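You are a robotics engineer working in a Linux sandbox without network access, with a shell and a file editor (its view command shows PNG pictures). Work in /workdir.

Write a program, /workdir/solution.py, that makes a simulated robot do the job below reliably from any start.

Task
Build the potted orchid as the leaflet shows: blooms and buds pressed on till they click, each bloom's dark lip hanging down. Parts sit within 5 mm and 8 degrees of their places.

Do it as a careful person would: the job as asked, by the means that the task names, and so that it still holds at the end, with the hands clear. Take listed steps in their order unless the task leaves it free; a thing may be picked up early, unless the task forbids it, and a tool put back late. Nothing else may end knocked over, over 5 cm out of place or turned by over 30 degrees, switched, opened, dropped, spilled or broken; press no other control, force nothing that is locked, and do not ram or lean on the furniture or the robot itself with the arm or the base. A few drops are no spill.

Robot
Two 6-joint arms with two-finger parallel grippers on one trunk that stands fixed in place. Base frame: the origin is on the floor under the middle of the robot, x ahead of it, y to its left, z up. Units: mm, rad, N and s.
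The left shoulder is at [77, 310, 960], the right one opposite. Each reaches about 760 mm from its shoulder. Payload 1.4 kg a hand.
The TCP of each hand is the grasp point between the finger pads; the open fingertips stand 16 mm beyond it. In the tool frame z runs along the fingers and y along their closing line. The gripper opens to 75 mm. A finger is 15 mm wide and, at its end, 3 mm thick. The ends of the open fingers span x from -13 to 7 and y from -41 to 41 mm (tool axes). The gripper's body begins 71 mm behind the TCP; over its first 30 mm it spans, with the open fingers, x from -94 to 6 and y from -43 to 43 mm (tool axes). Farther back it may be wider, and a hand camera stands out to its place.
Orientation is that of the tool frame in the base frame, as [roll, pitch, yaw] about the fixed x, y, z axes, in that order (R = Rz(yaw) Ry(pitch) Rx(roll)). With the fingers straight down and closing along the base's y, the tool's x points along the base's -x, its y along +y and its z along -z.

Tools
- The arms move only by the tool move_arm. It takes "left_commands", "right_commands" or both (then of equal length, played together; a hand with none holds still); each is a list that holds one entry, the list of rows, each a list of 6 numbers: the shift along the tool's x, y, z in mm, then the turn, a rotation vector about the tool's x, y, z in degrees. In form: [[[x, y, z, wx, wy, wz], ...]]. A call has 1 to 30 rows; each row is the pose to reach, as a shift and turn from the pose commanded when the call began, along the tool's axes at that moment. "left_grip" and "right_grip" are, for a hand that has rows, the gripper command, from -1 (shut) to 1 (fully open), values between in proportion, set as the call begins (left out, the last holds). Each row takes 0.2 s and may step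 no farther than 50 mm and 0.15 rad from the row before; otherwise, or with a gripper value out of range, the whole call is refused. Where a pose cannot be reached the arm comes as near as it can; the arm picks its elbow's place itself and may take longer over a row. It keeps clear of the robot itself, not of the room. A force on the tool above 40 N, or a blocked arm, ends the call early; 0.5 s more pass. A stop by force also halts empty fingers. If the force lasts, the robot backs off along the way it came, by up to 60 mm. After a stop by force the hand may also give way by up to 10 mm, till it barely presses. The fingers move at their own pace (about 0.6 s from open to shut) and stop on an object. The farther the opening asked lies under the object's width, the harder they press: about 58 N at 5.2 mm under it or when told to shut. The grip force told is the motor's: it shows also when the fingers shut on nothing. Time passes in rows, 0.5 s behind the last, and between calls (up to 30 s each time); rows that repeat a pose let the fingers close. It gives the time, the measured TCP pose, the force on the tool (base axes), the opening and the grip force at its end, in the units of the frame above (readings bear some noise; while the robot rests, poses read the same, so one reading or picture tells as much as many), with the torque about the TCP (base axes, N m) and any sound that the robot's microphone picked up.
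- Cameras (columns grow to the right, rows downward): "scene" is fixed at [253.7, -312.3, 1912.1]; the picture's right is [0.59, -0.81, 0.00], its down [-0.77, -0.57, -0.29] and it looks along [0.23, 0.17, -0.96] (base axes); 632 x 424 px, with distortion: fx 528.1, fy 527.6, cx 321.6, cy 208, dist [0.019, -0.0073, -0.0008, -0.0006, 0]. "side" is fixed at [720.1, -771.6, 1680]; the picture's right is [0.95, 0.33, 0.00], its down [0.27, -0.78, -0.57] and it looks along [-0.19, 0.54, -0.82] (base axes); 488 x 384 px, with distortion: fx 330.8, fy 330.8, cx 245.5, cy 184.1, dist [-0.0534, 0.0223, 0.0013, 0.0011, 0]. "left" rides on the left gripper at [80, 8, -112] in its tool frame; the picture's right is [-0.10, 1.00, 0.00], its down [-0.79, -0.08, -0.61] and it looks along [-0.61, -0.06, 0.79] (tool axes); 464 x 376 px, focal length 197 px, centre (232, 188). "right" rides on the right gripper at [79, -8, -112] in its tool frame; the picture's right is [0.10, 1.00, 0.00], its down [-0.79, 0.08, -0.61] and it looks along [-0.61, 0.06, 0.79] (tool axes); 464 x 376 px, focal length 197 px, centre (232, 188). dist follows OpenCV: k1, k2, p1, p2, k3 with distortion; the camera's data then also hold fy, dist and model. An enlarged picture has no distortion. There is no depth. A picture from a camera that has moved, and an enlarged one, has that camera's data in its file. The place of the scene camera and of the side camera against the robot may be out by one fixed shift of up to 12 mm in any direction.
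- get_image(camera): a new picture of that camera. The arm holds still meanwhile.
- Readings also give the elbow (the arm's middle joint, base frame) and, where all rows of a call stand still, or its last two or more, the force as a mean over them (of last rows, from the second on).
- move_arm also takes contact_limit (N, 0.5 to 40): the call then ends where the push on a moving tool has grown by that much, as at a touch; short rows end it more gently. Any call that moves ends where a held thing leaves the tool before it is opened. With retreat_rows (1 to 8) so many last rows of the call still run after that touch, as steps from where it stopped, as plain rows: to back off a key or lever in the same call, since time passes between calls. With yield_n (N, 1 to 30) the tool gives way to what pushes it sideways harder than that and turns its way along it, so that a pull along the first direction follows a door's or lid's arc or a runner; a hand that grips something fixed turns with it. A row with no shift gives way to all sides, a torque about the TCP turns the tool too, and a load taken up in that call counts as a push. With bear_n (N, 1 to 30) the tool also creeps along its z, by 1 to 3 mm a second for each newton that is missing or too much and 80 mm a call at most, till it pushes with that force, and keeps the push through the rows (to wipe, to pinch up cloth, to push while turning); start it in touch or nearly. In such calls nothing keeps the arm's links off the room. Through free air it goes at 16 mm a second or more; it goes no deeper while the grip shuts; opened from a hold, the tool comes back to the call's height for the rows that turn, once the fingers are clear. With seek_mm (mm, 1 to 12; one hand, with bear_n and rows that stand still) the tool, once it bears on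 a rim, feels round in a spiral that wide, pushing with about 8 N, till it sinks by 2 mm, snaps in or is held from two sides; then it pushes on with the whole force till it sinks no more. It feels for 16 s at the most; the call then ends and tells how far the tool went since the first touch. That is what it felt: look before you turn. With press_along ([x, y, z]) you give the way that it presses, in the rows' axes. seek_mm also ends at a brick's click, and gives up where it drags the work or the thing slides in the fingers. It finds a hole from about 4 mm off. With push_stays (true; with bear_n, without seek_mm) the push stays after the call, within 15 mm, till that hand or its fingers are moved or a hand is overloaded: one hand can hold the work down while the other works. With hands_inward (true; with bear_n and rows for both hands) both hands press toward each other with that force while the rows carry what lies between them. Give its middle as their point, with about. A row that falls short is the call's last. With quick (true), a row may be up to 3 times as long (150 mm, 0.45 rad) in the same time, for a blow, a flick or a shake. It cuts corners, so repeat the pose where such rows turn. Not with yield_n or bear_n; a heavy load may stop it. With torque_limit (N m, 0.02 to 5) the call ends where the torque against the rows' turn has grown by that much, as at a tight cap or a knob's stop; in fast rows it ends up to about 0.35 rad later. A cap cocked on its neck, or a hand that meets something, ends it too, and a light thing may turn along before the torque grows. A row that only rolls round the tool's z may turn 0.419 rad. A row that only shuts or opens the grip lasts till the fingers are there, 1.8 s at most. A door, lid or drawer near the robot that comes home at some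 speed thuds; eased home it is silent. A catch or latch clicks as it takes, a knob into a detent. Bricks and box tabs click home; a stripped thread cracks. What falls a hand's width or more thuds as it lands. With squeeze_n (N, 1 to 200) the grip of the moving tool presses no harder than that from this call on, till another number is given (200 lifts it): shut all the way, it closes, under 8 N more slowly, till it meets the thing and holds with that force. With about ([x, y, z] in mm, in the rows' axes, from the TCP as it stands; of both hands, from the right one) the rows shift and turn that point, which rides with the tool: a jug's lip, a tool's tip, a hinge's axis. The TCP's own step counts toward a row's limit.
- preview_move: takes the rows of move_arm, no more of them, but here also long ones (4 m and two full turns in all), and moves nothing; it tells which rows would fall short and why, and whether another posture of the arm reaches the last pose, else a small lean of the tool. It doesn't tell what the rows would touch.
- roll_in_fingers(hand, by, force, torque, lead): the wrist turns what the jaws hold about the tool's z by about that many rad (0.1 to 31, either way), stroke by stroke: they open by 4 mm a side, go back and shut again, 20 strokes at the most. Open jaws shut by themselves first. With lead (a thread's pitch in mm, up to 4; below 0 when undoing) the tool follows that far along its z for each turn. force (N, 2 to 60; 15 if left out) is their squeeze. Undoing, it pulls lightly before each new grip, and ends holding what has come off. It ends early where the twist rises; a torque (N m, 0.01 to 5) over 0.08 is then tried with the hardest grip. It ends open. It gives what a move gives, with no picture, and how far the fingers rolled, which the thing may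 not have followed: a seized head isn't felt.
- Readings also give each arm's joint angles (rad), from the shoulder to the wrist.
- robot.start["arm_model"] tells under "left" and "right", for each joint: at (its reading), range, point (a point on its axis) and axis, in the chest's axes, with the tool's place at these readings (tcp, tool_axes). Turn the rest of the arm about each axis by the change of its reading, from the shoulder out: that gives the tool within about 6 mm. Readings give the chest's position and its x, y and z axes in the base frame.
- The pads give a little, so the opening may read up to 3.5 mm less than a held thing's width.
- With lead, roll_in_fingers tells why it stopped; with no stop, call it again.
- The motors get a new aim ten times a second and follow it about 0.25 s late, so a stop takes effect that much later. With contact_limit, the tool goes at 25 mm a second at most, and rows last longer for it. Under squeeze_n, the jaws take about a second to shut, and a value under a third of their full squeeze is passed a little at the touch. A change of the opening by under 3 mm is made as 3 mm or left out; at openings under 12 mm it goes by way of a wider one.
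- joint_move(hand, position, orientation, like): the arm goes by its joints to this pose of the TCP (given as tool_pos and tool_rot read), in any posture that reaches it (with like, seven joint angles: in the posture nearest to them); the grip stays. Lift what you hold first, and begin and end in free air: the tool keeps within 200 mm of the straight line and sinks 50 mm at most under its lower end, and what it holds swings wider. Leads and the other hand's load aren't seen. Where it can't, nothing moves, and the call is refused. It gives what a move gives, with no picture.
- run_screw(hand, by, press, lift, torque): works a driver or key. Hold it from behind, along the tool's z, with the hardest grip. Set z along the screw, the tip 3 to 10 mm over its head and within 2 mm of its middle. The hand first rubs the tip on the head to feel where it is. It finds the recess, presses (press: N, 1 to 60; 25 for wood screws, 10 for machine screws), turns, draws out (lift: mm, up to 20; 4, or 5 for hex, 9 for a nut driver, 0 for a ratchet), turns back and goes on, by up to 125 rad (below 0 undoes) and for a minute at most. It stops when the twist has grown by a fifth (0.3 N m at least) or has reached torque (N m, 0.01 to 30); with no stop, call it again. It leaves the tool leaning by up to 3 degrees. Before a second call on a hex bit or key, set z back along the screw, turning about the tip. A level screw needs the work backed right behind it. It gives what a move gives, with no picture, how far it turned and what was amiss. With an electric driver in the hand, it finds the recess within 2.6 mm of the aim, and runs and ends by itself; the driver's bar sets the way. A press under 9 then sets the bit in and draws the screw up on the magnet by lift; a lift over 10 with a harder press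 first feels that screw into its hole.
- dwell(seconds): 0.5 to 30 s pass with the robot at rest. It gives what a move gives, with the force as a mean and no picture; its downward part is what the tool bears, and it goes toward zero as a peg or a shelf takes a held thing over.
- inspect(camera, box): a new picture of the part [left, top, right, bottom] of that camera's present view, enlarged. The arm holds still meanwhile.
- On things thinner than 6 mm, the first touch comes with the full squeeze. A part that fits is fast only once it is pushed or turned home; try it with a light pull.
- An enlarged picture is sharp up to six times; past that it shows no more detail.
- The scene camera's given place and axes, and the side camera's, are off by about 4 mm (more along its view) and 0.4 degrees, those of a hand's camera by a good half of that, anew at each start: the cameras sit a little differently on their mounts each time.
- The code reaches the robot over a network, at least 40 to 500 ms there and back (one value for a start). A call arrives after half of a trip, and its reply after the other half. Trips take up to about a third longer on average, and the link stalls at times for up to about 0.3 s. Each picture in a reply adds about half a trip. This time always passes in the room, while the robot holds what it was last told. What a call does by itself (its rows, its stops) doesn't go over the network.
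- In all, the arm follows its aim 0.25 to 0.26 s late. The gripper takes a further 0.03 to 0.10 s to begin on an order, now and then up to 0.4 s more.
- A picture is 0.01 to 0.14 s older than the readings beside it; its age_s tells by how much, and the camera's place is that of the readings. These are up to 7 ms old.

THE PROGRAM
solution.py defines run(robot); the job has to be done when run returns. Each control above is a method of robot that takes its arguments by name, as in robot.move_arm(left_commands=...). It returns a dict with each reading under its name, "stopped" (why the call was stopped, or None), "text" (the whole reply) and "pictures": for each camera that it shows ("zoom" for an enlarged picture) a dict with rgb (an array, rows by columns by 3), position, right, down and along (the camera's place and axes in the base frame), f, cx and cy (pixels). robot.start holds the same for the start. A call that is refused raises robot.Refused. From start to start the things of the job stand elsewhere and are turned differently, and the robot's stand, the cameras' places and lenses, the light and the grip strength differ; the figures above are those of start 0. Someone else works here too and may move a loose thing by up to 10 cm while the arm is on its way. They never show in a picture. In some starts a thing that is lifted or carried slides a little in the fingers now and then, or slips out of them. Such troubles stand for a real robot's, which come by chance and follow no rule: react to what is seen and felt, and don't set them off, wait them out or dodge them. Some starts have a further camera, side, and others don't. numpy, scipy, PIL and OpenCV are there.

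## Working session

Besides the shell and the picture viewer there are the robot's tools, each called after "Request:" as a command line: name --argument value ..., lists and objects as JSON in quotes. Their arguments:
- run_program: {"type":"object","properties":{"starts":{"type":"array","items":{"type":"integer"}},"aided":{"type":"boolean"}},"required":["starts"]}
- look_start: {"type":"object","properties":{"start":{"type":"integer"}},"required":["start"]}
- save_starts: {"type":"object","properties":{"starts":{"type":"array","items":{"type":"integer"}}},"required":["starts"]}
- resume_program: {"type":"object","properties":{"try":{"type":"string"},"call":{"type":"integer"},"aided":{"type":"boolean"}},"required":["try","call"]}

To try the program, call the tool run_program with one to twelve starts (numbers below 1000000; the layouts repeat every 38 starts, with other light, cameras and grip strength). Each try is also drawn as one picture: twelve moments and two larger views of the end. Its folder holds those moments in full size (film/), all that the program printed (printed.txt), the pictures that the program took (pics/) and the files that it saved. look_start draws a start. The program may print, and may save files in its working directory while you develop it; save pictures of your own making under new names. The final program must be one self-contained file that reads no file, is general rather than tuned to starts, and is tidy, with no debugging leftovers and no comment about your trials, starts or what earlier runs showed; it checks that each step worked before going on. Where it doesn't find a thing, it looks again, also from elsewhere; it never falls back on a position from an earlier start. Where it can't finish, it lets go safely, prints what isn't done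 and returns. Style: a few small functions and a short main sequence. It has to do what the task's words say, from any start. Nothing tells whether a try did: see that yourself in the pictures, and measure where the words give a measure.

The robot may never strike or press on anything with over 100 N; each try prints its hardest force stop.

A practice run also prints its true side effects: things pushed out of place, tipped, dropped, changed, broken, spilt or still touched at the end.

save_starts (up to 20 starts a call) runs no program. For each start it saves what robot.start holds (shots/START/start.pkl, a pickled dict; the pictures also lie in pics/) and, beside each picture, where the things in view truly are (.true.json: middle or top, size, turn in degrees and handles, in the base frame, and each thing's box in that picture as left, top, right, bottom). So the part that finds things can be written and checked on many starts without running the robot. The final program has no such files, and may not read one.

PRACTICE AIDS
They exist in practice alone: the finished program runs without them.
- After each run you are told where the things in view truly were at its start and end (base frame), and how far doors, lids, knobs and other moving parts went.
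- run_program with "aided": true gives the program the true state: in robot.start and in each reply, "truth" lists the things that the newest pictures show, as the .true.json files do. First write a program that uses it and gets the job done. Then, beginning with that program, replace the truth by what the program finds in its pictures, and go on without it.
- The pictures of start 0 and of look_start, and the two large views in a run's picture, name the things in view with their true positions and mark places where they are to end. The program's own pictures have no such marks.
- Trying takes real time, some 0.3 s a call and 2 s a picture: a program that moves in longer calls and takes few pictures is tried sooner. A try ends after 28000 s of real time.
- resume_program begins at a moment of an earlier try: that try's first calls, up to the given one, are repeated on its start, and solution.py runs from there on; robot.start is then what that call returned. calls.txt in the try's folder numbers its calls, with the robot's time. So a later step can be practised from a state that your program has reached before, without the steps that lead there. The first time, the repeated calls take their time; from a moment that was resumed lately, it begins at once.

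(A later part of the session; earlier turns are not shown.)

```bash
cd /workdir; ls dev dev/src runs | head -120; wc -l dev/src/*
```

```text
dev:
004_zoom.json
004_zoom.png
006_zoom.json
006_zoom.png
009_zoom.json
009_zoom.png
012_zoom.json
012_zoom.png
016_zoom.json
016_zoom.png
an1.py
an2.py
an3.py
an4.py
an5.py
an6.py
an7.py
an8.py
an9.py
armerr.py
armerr5.pkl
bloom.pkl
build.sh
common.py
debug.py
devarm.py
e1.py
e2.py
e3.py
e4.py
e5.py
e6.py
e7.py
ed.py
f1.py
f10.py
f11.py
f12.py
f13.py
f2.py
f3.py
f4.py
f5.py
f6.py
f7.py
f8.py
f9.py
fitbloom.py
fitfinger.py
fitleaf.py
fitpot.py
fitpot2.py
fitspike.py
g1.py
g10.py
g2.py
g3.py
g4.py
g5.py
g6.py
g7.py
g8.py
g9.py
hook.py
kin0.py
lag.py
layout0.pkl
layout1.pkl
layout10.pkl
layout11.pkl
layout12.pkl
layout13.pkl
layout14.pkl
layout15.pkl
layout16.pkl
layout17.pkl
layout18.pkl
layout19.pkl
layout2.pkl
layout3.pkl
layout4.pkl
layout5.pkl
layout6.pkl
layout7.pkl
layout8.pkl
layout9.pkl
lg.sh
mock.py
mont.py
near.py
off.py
pegs.py
replay.py
show.py
spike_short.pkl
spike_tall.pkl
src
src040
states.py
stats.py
t1.py
t2.py
t3.py
t4.py
t5.py
t6.py
tmp.pkl
tr.py
tr2.py
track.py
x1.py
x10.py
x11.py
x12.py
x2.py
x3.py
x4.py
x5.py
x6.py
   149 dev/src/a_geom.py
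   184 dev/src/b_models.py
   316 dev/src/c_vision.py
   219 dev/src/d_find.py
   239 dev/src/e_arm.py
   148 dev/src/f_space.py
   246 dev/src/g_cell.py
   422 dev/src/h_plan.py
   220 dev/src/i_look.py
   406 dev/src/j_hand.py
    98 dev/src/k_main.py
  2647 total
```

```bash
cd /workdir; cat dev/src/h_plan.py
```

```text
# ---------------------------------------------------------------- where the parts belong

class Seat:
    """A part's pose in the part that takes it. It goes in by depth against that part's z; the hand may leave it short by slack."""

    def __init__(self, kind, base, T, depth, slack):
        self.kind, self.base, self.T, self.depth, self.slack = kind, base, T, depth, slack
        self.variants = np.array([T @ turn(Z, roll) for roll in range(0, 360, 20 if kind == "bud" else 360)])

    def offset(self, thing, base):
        """How far a thing is out of this seat: across (mm), along (mm) and in angle (degrees)."""
        T = inv(base.T) @ thing.T
        miss = T[:3, 3] - self.T[:3, 3]
        return np.hypot(*miss[:2]), miss[2], angle(T[:3, 2], Z) if self.kind == "bud" else gap(T, self.T)[1]


def leaflet_steps():
    """The seats in the leaflet's order: long leaves, short leaves, then each spike with its blooms and its bud."""
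    seats = [Seat(kind, "pot", turn(Z, heading) @ shift(out, 0, SOIL - LEAF_DEPTH), LEAF_DEPTH, 2)
             for kind, heading, out in (("long leaf", 90, 34), ("long leaf", -90, 34), ("short leaf", 0, 28), ("short leaf", 180, 28))]
    for spike, y in ("tall spike", 14), ("short spike", -14):
        seats.append(Seat(spike, "pot", frame(-X, -Y, (0, y, SOIL - SPIKE_DEPTH)), SPIKE_DEPTH, 2))
        seats += [Seat("bloom" if root else "bud", spike, shift(x, y, COLLAR), PEG_TIP - COLLAR, 4.2) for x, y, root in PEGS[spike]]
    return seats


LEAF_DEPTH, SPIKE_DEPTH = 22.0, 35.0
SEATS = leaflet_steps()


def finished_plant(T):
    """The pot at T and all parts as they will sit in it."""
    parts = [Thing("pot", T)]
    for seat in SEATS:
        parts.append(Thing(seat.kind, seat.T, next(part for part in parts if part.kind == seat.base)))
    return parts


# ---------------------------------------------------------------- choosing grasps and places

BACK_OFF = 40.0  # mm from which the fingers come straight to a grasp
LIFT = 35.0 * Z
HOVER = 20.0  # mm short of its hole at which a part is first looked at
PINCH_ROOM = 18.0  # mm by which the fingers open wider than what they pinch
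WEAK = 2.6  # the cost from which a grasp will do for carrying, but not for pushing a part home
DIRECT, RELAYED = "direct", "relayed"
DETOUR = 1.6  # the cost of laying a thing down on its way
AWKWARD = 4.0  # the cost from which two hands are too cramped to work at one peg
POT_ROOM = 14.0  # mm kept free beside the pot's way


def grip_sites(kind):
    """Where the fingers can hold a thing: middle, closing direction, width, and how much less it is liked."""
    if kind == "bloom":
        return [((0, 0, 13.5), (np.cos(a), np.sin(a), 0), 44.5, 0) for a in np.radians(range(0, 180, 10))]
    if kind == "bud":
        rolled = [(np.sin(a), np.cos(a), 0) for a in np.radians([0, 15, -15, 30, -30])]
        return [((0, 0, z), y, width, cost + abs(y[0])) for y in rolled for z, width, cost in ((17, 15.4, 0), (7, 10, 0.3))]
    if "leaf" in kind:
        rib, normal, half = BLADES[kind]
        return ([((x, 0, z), Y, 14, -x / 8) for x in (0, -2) for z in (33, 30, 27)] + [((0, 0, z), X, 5, 0.3) for z in (31, 28)]
                + [((-2, 0, 33), (-0.4 * roll, 1, roll), 14 + 11 * abs(roll), WEAK + abs(roll)) for roll in (0.25, -0.25, 0.45, -0.45)]
                + [(rib[i], Y + normal[i] * roll, 2 * half[i], WEAK + 5 * abs(roll)) for i, roll in ((5, 0), (6, 0), (7, 0), (6, 0.2), (6, -0.2))]
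                + [(rib[i] + Y * side * (half[i] - 8), normal[i], 6, WEAK + i / 20) for i in (3, 5, 7) for side in (1, -1)])
    stem, sites = STEMS[kind], [((0, 39, 0), X, 10, 0.5)]
    for i in range(8, 130, 8):
        across = np.cross(unit(stem[i + 1] - stem[i - 1]), Z)
        sites += [(stem[i], across * np.cos(a) + Z * np.sin(a), 6, abs(i - 45) / 60 + abs(a)) for a in np.radians([0, 20, -20, 40, -40])]
    return sites + [((x, y, 2), (np.cos(a), np.sin(a), 0), 9.5, np.hypot(x, y) / 150 if np.hypot(x, y) < 170 else WEAK)
                    for x, y, _ in PEGS[kind] for a in np.radians(range(0, 180, 15))]


def between_pads(points, spare=1.5):
    """The opening at which the fingers meet some points (tool frame), if they come a little off."""
    x, y, z = points.T
    low, high, inner = (np.interp(spare - z, -FINGER[:, 0], FINGER[:, i]) for i in (1, 2, 3))
    return 2 * (np.abs(y) - inner)[(z < FINGER[0, 0] + spare) & (x > low - spare) & (x < high + spare)].max(initial=0)


class Grasps:
    """Tool poses in a thing's frame that hold it, with the fingers' width, their opening before and after, and a cost."""

    def __init__(self, kind):
        rows = [(frame(y, X if abs(y[0]) < 0.9 else Z, c) @ turn(Z, a) @ turn(X, flip) @ shift(-1.5, 0, -depth), w, cost + (depth - 7) / 15)
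                for c, y, w, cost in grip_sites(kind) for a in range(0, 360, 6) for flip in (90, -90) for depth in (11.5, 7, 9.5)[:2 + (kind == "bud")]]
        T, width, cost = (np.array(v) for v in zip(*rows))
        tree, keep = cKDTree(MODELS[kind].skin(1.2)), np.flatnonzero((np.abs(T[:, 2, 2]) > 0.45) | (kind not in STEMS))
        for back, wider, least in (0, 1, -0.6), (0, 15, 2.5), (12, 15, 2.5), (25, 15, 2.5):
            parts = np.array_split(keep, len(keep) // 1000 + 1)
            keep = np.concatenate([k[gap_to(tree, carry(T[k] @ shift(z=-back), hand_balls(width[k] + wider)), 3).min(1) > least] for k in parts])
        if "leaf" in kind:
            keep = [k for k in keep if cost[k] >= WEAK or between_pads(apply(inv(T[k]), tree.data)) < width[k] + 0.8]
        self.T, self.width, self.cost = T[keep], width[keep], cost[keep]
        self.opening, self.release = self.width + 15, np.maximum(self.width + 9, 14)
        if kind == "bloom":
            self.cost += np.arccos(-self.T[:, 2, 2].clip(-1, 1))
        if kind == "bud":
            self.cost += np.maximum(-self.T[:, 2, 2] - 0.5, 0)

    def likeness(self, k):
        """For each grasp, how like one of them it is (0 to 1)."""
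        return np.maximum(1 - np.linalg.norm((self.T - self.T[k]) * [1, 1, 1, 0.04], axis=(1, 2)), 0)


grasps_of = functools.lru_cache(None)(Grasps)


class Station:
    """Poses, any of which will do, at which a hand takes or leaves a thing; the way out from there, and the obstacles.

    pinches tells for each arm how its partner could pinch the thing home meanwhile: costs and the room that the partner takes.
    """

    def __init__(self, poses, away, space, firm=False, pinches=None):
        self.poses, self.away, self.space, self.firm, self.pinches = np.reshape(poses, (-1, 4, 4)), away, space, firm, pinches
        self.known = {}

    def crowding(self, arm, poses, openings):
        """For tool poses there: a cost for lack of room, infinite where the hand can't come and go."""
        keys = [(arm, T.tobytes(), opening) for T, opening in zip(poses, openings)]
        new = [i for i, key in enumerate(keys) if key not in self.known]
        if new:
            self.known.update(zip([keys[i] for i in new], self.measure(arm, poses[new], openings[new])))
        return np.array([self.known[key] for key in keys])

    def measure(self, arm, poses, openings):
        cost = self.partnering(arm, poses, openings) if self.pinches else np.zeros(len(poses))
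        left = np.flatnonzero(np.isfinite(cost))
        for out, back, least in (0, 0, -2.6), (0, BACK_OFF, 4), (1, 0, 2), (0, 4, 0), (0, 18, 1.5), (0.5, 0, 1):
            if len(left) and (self.away.any() or not out):
                room = self.space.room(arm, shift(*out * self.away) @ poses[left] @ shift(z=-back), openings[left], enough=least + 4)
                cost[left] += np.where(room > least, (least + 4 - room) / 8, np.inf)
                left = left[room > least]
        for pivot in (-12, -7, 7, 12) if self.firm and len(left) else ():
            room = self.space.room(arm, poses[left] @ pivoted(Y, pivot), openings[left], enough=0)
            cost[left] += np.clip(-1 - room, 0, 4) * 20 / pivot ** 2
        return cost

    def partnering(self, arm, poses, openings):
        balls, cost = arm.balls(arm.kin.inverse(poses)[0], openings - 10), np.full(len(poses), np.inf)
        for effort, partner in self.pinches[arm]:
            left = np.flatnonzero(cost > effort / 3)
            left = left[partner.clearance(balls[left, :2 * len(FINGER_BALLS):3], 2, False) > 1.5]
            room = partner.clearance(balls[left], 6, False)
            cost[left] = np.minimum(cost[left], np.where(room > 1.5, effort / 3 + (6 - room) / 8, np.inf))
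        return cost


def swept(cell, arm, P, opening):
    """An arm that comes straight to a tool pose, as an obstacle."""
    qs = arm.joints(P @ np.array([shift(z=-back) for back in (0, BACK_OFF / 2, BACK_OFF)]))
    return Space(cell.table, [], np.concatenate(arm.balls(qs, opening)), berth=0)


def seat_station(cell, seat, plant):
    """Where a hand leaves a part in its seat, on a plant built so far; on a peg, if it can be, with room for the other hand to pinch."""
    base, short, space, pinches = next(part for part in plant if part.kind == seat.base), seat.slack / 2, Space(cell.table, plant), {}
    if seat.base != "pot":
        poses, cost = clear_pinches(cell.table, seat.kind, base.T @ seat.T, plant)
        for arm in cell.arms:
            costs = rank_pinches(arm, seat.kind, poses, cost, space, 100)
            pinches[cell.other(arm)] = [(costs[k], swept(cell, arm, poses[k], pinch_opening(seat.kind))) for k in some_of(costs / 2, 20, cell.rng)]
    for partners in pinches, None:
        station = Station(base.T @ shift(z=short) @ seat.variants, base.T[:3, 2] * (seat.depth - short + HOVER), space, True, partners)
        if not partners or easiest(cell.arms, seat.kind, goal=station) < AWKWARD:
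            return station


def strain(arm, poses):
    """For tool poses: a cost for being near the end of the arm's reach, infinite beyond, or near where it had a setback."""
    qs, margin = arm.kin.inverse(poses)
    cost = 6 * np.maximum(0.3 - margin, 0) + sum(1.5 * np.maximum(1 - travel(qs, q) / 300, 0) for q in arm.setbacks)
    return np.where(margin > 0.05, cost, np.inf).reshape(poses.shape[:-2])


def rank(arm, cost, stops, wanted=1):
    """Costs of options that each take the hand to some stops (station, tool poses, openings), the cheapest few at least."""
    cost = cost + sum(strain(arm, poses) for _, poses, _ in stops)
    order, total = np.argsort(cost, kind="stable")[:np.isfinite(cost).sum()], np.full(len(cost), np.inf)
    for i in range(0, len(order), 100):
        part = order[i:i + 100]
        if (total < cost[part[0]] + 0.4).sum() >= wanted:
            break
        total[part] = cost[part]
        for station, poses, openings in stops:
            part = part[np.isfinite(total[part])]
            total[part] += station.crowding(arm, poses[part], np.broadcast_to(openings, len(cost))[part])
    return total


def rank_grasps(arm, kind, start=None, goal=None, wanted=1):
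    """For each grasp, the cost of taking a thing at one station and of leaving it at another; either may be left out."""
    grasps, n = grasps_of(kind), len(goal.poses) if goal else 1
    k = np.tile(np.arange(len(grasps.T)), n)
    stops = [(goal, (goal.poses[:, None] @ grasps.T).reshape(-1, 4, 4), grasps.release[k])] if goal else []
    stops += [(start, start.poses @ grasps.T[k], grasps.opening[k])] if start else []
    cost = np.where((grasps.cost >= WEAK) & bool(goal and goal.firm), np.inf, grasps.cost)
    cost += sum(0.8 * grasps.likeness(i) for tried, i in arm.tried if tried == kind)
    return rank(arm, cost[k], stops, wanted).reshape(n, -1).min(0)


def cheapest(arms, costs):
    """Cost, arm and number of the best option, given a function that tells an arm's costs."""
    options = [(np.r_[costs(arm), np.inf], arm) for arm in arms]
    return min(((cost.min(), arm, cost.argmin()) for cost, arm in options), key=lambda option: option[0])


def easiest(arms, kind, start=None, goal=None):
    return min(rank_grasps(arm, kind, start, goal).min() for arm in arms)


def some_of(costs, n, rng):
    """The numbers of up to n finite costs, mostly of the cheapest."""
    return np.argsort(costs + rng.exponential(0.7, len(costs)))[:min(n, np.isfinite(costs).sum())]


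def beside_hand(cell, kind, local, width, costs):
    """The costs of grasps, with more for coming near a hand that holds the thing at local, and then opens and draws back."""
    grasps, k, total = grasps_of(kind), some_of(costs, 250, cell.rng), np.full(len(costs), np.inf)
    giver = carry(np.array([shift(z=-back) for back in (0, 0, 15, 30)]), hand_balls(width + np.array([0, 15, 15, 15])))
    space = Space(cell.table, [], giver.reshape(-1, 4), berth=0)
    total[k] = costs[k] + 1 + (local @ grasps.T[k])[:, 2, 2]
    for back in 0, 20, 40:
        k = k[np.isfinite(total[k])]
        room = space.clearance(carry(local @ grasps.T[k] @ shift(z=-back), hand_balls(grasps.opening[k])), 12, False)
        total[k] += np.where(room > 3, (12 - room) / 12, np.inf)
    return total


def rank_relays(cell, arm, kind, start, goal):
    """For some grasps, the cost of taking a thing at one station and of handing it over for the other hand to leave at another."""
    grasps, first = grasps_of(kind), rank_grasps(arm, kind, start, wanted=400)
    second, total = rank_grasps(cell.other(arm), kind, goal=goal, wanted=100), np.full(len(first), np.inf)
    for k in some_of(first / 3, 30, cell.rng):
        total[k] = first[k] / 2 + beside_hand(cell, kind, inv(grasps.T[k]), grasps.width[k], second).min()
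    return total


def best_grasp(cell, thing, goal, arms=None, relayed=False):
    start, ranking = Station(thing.T, LIFT * thing.loose, cell.space(without=[thing])), functools.partial(rank_relays, cell) if relayed else rank_grasps
    return cheapest(arms or cell.arms, lambda arm: ranking(arm, thing.kind, start, goal))


def find_meeting(cell, giver, goal):
    """A tool pose in mid-air at which the other hand can take over what a hand holds, and its grasp, which suits a goal."""
    thing, taker, space, grasps = giver.held, cell.other(giver), cell.space(), grasps_of(giver.held.kind)
    costs = beside_hand(cell, thing.kind, thing.local, giver.width, rank_grasps(taker, thing.kind, goal=goal, wanted=300))
    ks, poses = some_of(2 * costs, 25, cell.rng), np.tile(np.eye(4), (12000, 1, 1))
    poses[:, :3, :3] = Rotation.random(len(poses), cell.rng).as_matrix()
    poses[:, :3, 3] = cell.rng.uniform((cell.table[0, 0] + 80, -300, TABLE + 80), (600, 300, TABLE + 400), (len(poses), 3))
    poses = poses[np.isfinite(strain(giver, poses))]
    cost = costs[ks] + (strain(giver, poses) + poses[:, 2, 3] / 300)[:, None] + strain(taker, poses[:, None] @ thing.local @ grasps.T[ks])
    best = np.argsort(cost.min(1, initial=np.inf))[:400]
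    for i in best[space.room(giver, poses[best], giver.width, giver.load, 25) >= 25]:
        if np.isfinite(cost[i]).any():
            k, backs = ks[cost[i].argmin()], np.array([shift(z=-back) for back in (0, 40, 80)])
            coming, giving = poses[i] @ thing.local @ grasps.T[k] @ backs, Space(cell.table, [], giver.balls(giver.joints(poses[i]))[0], berth=0)
            if min(space.room(giver, poses[i] @ backs, giver.width).min(), space.room(taker, coming, grasps.opening[k]).min(),
                   4 * giving.room(taker, coming, grasps.opening[k]).min()) > 11:
                return poses[i], k
    raise Trouble(f"the hands can't pass a {thing.kind} on")


def resting_places(cell, thing, up, shunned=np.zeros((0, 3))):
    """Poses in which a thing could be laid down that way up, clear of all else and of some shunned points. Small things may lie on boards."""
    others = [t for t in cell.things if t is not thing and t.kind not in ("leaflet", "pad") + FIXTURES * (thing.kind in FLOWERS)]
    tree = cKDTree(np.concatenate([t.skin for t in others] + [shunned])[:, :2])
    paper = cKDTree(cell.all("leaflet")[0].skin)
    rng, low, high = cell.rng, cell.table[0] + 40, (700, cell.table[1, 1] - 40)
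    poses = np.array([shift(*rng.uniform(low, high), 0) @ level(up, rng.uniform(0, 360)) @ shift(*-thing.model.middle) for _ in range(8000)])
    points = apply(poses, thing.model.skin(9))
    points[..., 2] += TABLE - points[..., 2].min()
    free = inside(cell.table, points).min(1) > 25
    if "spike" not in thing.kind:
        free &= ground(cell.things, points, 6).max(1) == ground(cell.things, points, -6).min(1)
    free[free] = tree.query(points[free][..., :2], distance_upper_bound=20)[0].min(1) > 18
    free[free] = paper.query(points[free], distance_upper_bound=50)[0].min(1) > 45
    return np.array([settle(thing.kind, T, cell.things) for T in poses[free][:2500]]).reshape(-1, 4, 4)


def handiness(places, kind, costs, rng):
    """For resting poses of one tilt: how well some arms get there with the grasps that have a finite cost for them (0: not at all)."""
    grasps, total = grasps_of(kind), np.zeros(len(places))
    for arm in costs if len(places) else ():
        which = np.flatnonzero(np.isfinite(costs[arm]))
        balls = carry(places[0] @ grasps.T[which], hand_balls(grasps.opening[which]))
        which = which[(balls[..., 2] - balls[..., 3]).min(1, initial=FAR) > apply(places[0], MODELS[kind].vertices)[:, 2].min() - 2]
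        if len(which):
            which = which[some_of(costs[arm][which], 70, rng)]
            total += np.exp(-costs[arm][which] - 2 * strain(arm, places[:, None] @ grasps.T[which])).sum(1)
    return total


def find_stopover(cell, thing, goal, shunned=np.zeros((0, 3)), future=()):
    """A station to lay a thing down at, and the cost of going on to a goal by way of it. future: parts to come.

    If there is none to go on from, it is one where an arm that suits the goal, or else any, can take the thing easily.
    """
    kind, now, later = thing.kind, cell.space(without=[thing]), cell.space(without=[thing], more=future)
    start, places = Station(thing.T, LIFT, now), {}
    onward, anyhow = {arm: rank_grasps(arm, kind, goal=goal, wanted=300) for arm in cell.arms}, dict.fromkeys(cell.arms, grasps_of(kind).cost)
    nearer = {arm: anyhow[arm] for arm in cell.arms if np.isfinite(onward[arm]).any()}
    for aim, takers in (goal, onward), (None, nearer), (None, anyhow):
        for up in dict.fromkeys([tuple(LAID[kind]), tuple(min(RESTS[kind], key=lambda up: angle(up, thing.T[2, :3])))]):
            if up not in places:
                poses = resting_places(cell, thing, up, np.concatenate([shunned] + [part.skin for part in future]))
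                places[up] = poses, handiness(poses, kind, {arm: rank_grasps(arm, kind, start, wanted=300) for arm in cell.arms}, cell.rng)
            poses, there = places[up]
            score, options = np.minimum(there, 0.3) * np.sqrt(handiness(poses, kind, takers, cell.rng)), []
            for T in poses[some_of(np.where(score > 0, -4 * np.log(score + 1e-30), np.inf), 30, cell.rng)]:
                if len(options) < 4:
                    stopover = Station(T, LIFT, now)
                    cost = easiest(takers, kind, Station(T, LIFT, later), aim) + easiest(cell.arms, kind, start, stopover) / 2
                    options += [(cost + max(1 - inside(cell.table, T[:3, 3]) / 130, 0), stopover)] if cost < np.inf else []
            if options:
                cost, stopover = min(options, key=lambda option: option[0])
                return cost if aim else 20.0 if takers is nearer else 40.0, stopover
    return np.inf, None


def choose_way(cell, things, goal, detour):
    """One of some things, rather a left one, and its way to a goal: direct, relayed by the other hand, or over a stopover."""
    def best():
        return min(options, key=lambda option: option[0] - option[1].middle[1] / 300)

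    kind, options = things[0].kind, [(best_grasp(cell, thing, goal)[0], thing, DIRECT) for thing in things]
    fair = easiest(cell.arms, kind, goal=goal) + detour + 0.5
    if best()[0] > fair:
        options += [(best_grasp(cell, thing, goal, relayed=True)[0], thing, RELAYED) for thing in things if kind not in FLOWERS]
    for thing in sorted(things, key=lambda thing: best_grasp(cell, thing, None)[0] - thing.middle[1] / 300)[:3] if best()[0] > fair else ():
        cost, stopover = find_stopover(cell, thing, goal)
        options.insert(0, (cost + detour, thing, stopover))
        if best()[0] < fair + 2:
            break
    if best()[0] >= 20:
        options += [(best_grasp(cell, thing, goal, relayed=True)[0], thing, RELAYED) for thing in things if kind in FLOWERS]
    return best()[1:]


def find_spare_place(cell, arm):
    """A resting pose for what a hand holds, however it holds it."""
    thing, space, options = arm.held, cell.space(), []
    for up in RESTS[thing.kind]:
        places = resting_places(cell, thing, up)
        poses = shift(z=LIFT[2]) @ places @ inv(thing.local)
        room = space.room(arm, poses, arm.width + 20, enough=LIFT[2])
        cost = strain(arm, poses) - room / 8 + angle(up, LAID[thing.kind]) / 60 - np.minimum(inside(cell.table, places[:, :3, 3]), 120) / 60
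        options += [(c, T) for c, T in zip(cost[room > 5], places[room > 5])]
    if not options:
        raise Trouble(f"there is no room to lay down a {thing.kind}")
    return min(options, key=lambda option: option[0])[1]


@functools.lru_cache(None)
def pinch_poses(kind):
    """Tool poses, in the frame of a bloom or bud on its peg, with a finger before it and one behind the peg; their costs and span."""
    top = MODELS[kind].vertices[:, 2].max() + 2
    rows = [(shift(z=top / 2 - 3.5) @ turn(Z, heading) @ turn(X, 90 + tilt) @ turn(Z, roll) @ shift(z=tilt / 20 - 11) @ turn(Z, flip) @ shift(-1.5),
             tilt / 12 + abs(roll) / 10) for heading in range(0, 360, 5) for tilt in (0, 7, 14) for roll in (0, -7, 7) for flip in (0, 180)]
    return *(np.array(v) for v in zip(*rows)), top + 7


def pinch_opening(kind):
    return pinch_poses(kind)[2] + PINCH_ROOM


def clear_pinches(table, kind, T, rest):
    """The pinches of a part seated at T that keep the hand off the rest of the plant, and their costs."""
    poses, cost, span = pinch_poses(kind)
    poses, space = T @ poses, Space(table, rest)
    keep = np.flatnonzero(poses[:, 2, 2] < 0.2)
    for wider, back, least in (3, 0, -1), (PINCH_ROOM, 0, 1.5), (PINCH_ROOM, 16, 1.5), (PINCH_ROOM, 32, 2):
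        keep = keep[space.clearance(carry(poses[keep] @ shift(z=-back), hand_balls(span + wider)), 3, False) > least] if len(keep) else keep
    return poses[keep], cost[keep]


def rank_pinches(arm, kind, poses, cost, space, wanted=1):
    return rank(arm, cost, [(Station(poses, 0 * Z, space), poses, pinch_opening(kind))], wanted)


def pot_path(start, end):
    """Poses on the pot's way to its place; the last stretch goes straight toward the robot."""
    before = shift(np.clip(start[0, 3] - end[0, 3], 0, 25)) @ end
    legs = [(A, B, int(max(np.array(gap(A, B)) / (5, 3))) + 1) for A, B in ((start, before), (before, end))]
    return np.array([between(A, B, (i + 1) / n) for A, B, n in legs for i in range(n)])


def pot_track(start, end):
    """Points that the pot's sides sweep over on its way."""
    sides = [apply(turn(Z, a), box([50.5], np.linspace(-50.5, 50.5, 15), [0])) for a in range(0, 360, 90)]
    return apply(pot_path(start, end), np.concatenate(sides)).reshape(-1, 3)


def in_track(thing, track):
    return cKDTree(track[:, :2]).query(apply(thing.T, thing.model.skin(5))[:, :2], distance_upper_bound=POT_ROOM)[0].min() < POT_ROOM


def choose_pot_place(cell):
    """Where the pot can be dragged to so that the arms reach its slots from above and pinch every peg, with few things in the way."""
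    plant = finished_plant(shift(z=TABLE))
    needs = [clear_pinches(cell.table, part.kind, part.T, plant[:i]) for i, part in enumerate(plant) if part.kind in FLOWERS]
    needs.append((np.array([shift(-24, 0, TABLE + SOIL + 20) @ turn(Y, 180) @ turn(Z, roll) for roll in (0, 180)]), 0))
    nearest = max([apply(rack.T, rack.model.vertices)[:, 0].max() for rack in cell.all("rack")] + [cell.table[0, 0] + 120]) + 58
    near = [t for t in cell.things if t.loose and np.linalg.norm(t.middle - cell.pot.middle) < 350 + t.model.radius]

    @functools.lru_cache(None)
    def reach(x, y, yaw):
        T = shift(x, y) @ turn(Z, yaw)
        return min(max((arm.kin.inverse(T @ poses)[1] - 0.03 * cost).max() for arm in cell.arms) for poses, cost in needs)

    def merit(x, y, yaw):
        track = pot_track(cell.pot.T, shift(x, y, TABLE) @ turn(Z, yaw))
        if (ground(cell.things, track, 4) > TABLE).any():
            return -1
        effort = sum(0.02 + 0.04 * ("spike" in t.kind) for t in near if in_track(t, track)) + abs(y - cell.pot.T[1, 3]) / 8e3 + abs(yaw) / 1e3
        effort += np.interp(y, (-75, -30, 0), (0, 0.05, 0.15))
        return min(reach(x, y, yaw - 2.5), reach(x, y, yaw + 2.5), 0.2) - effort

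    x, y, yaw = max(box(max(nearest, 430) + np.arange(0, 60, 18), range(-165, 166, 15), range(-10, 11, 5)), key=lambda place: merit(*place))
    return shift(x, y, TABLE) @ turn(Z, yaw)
```

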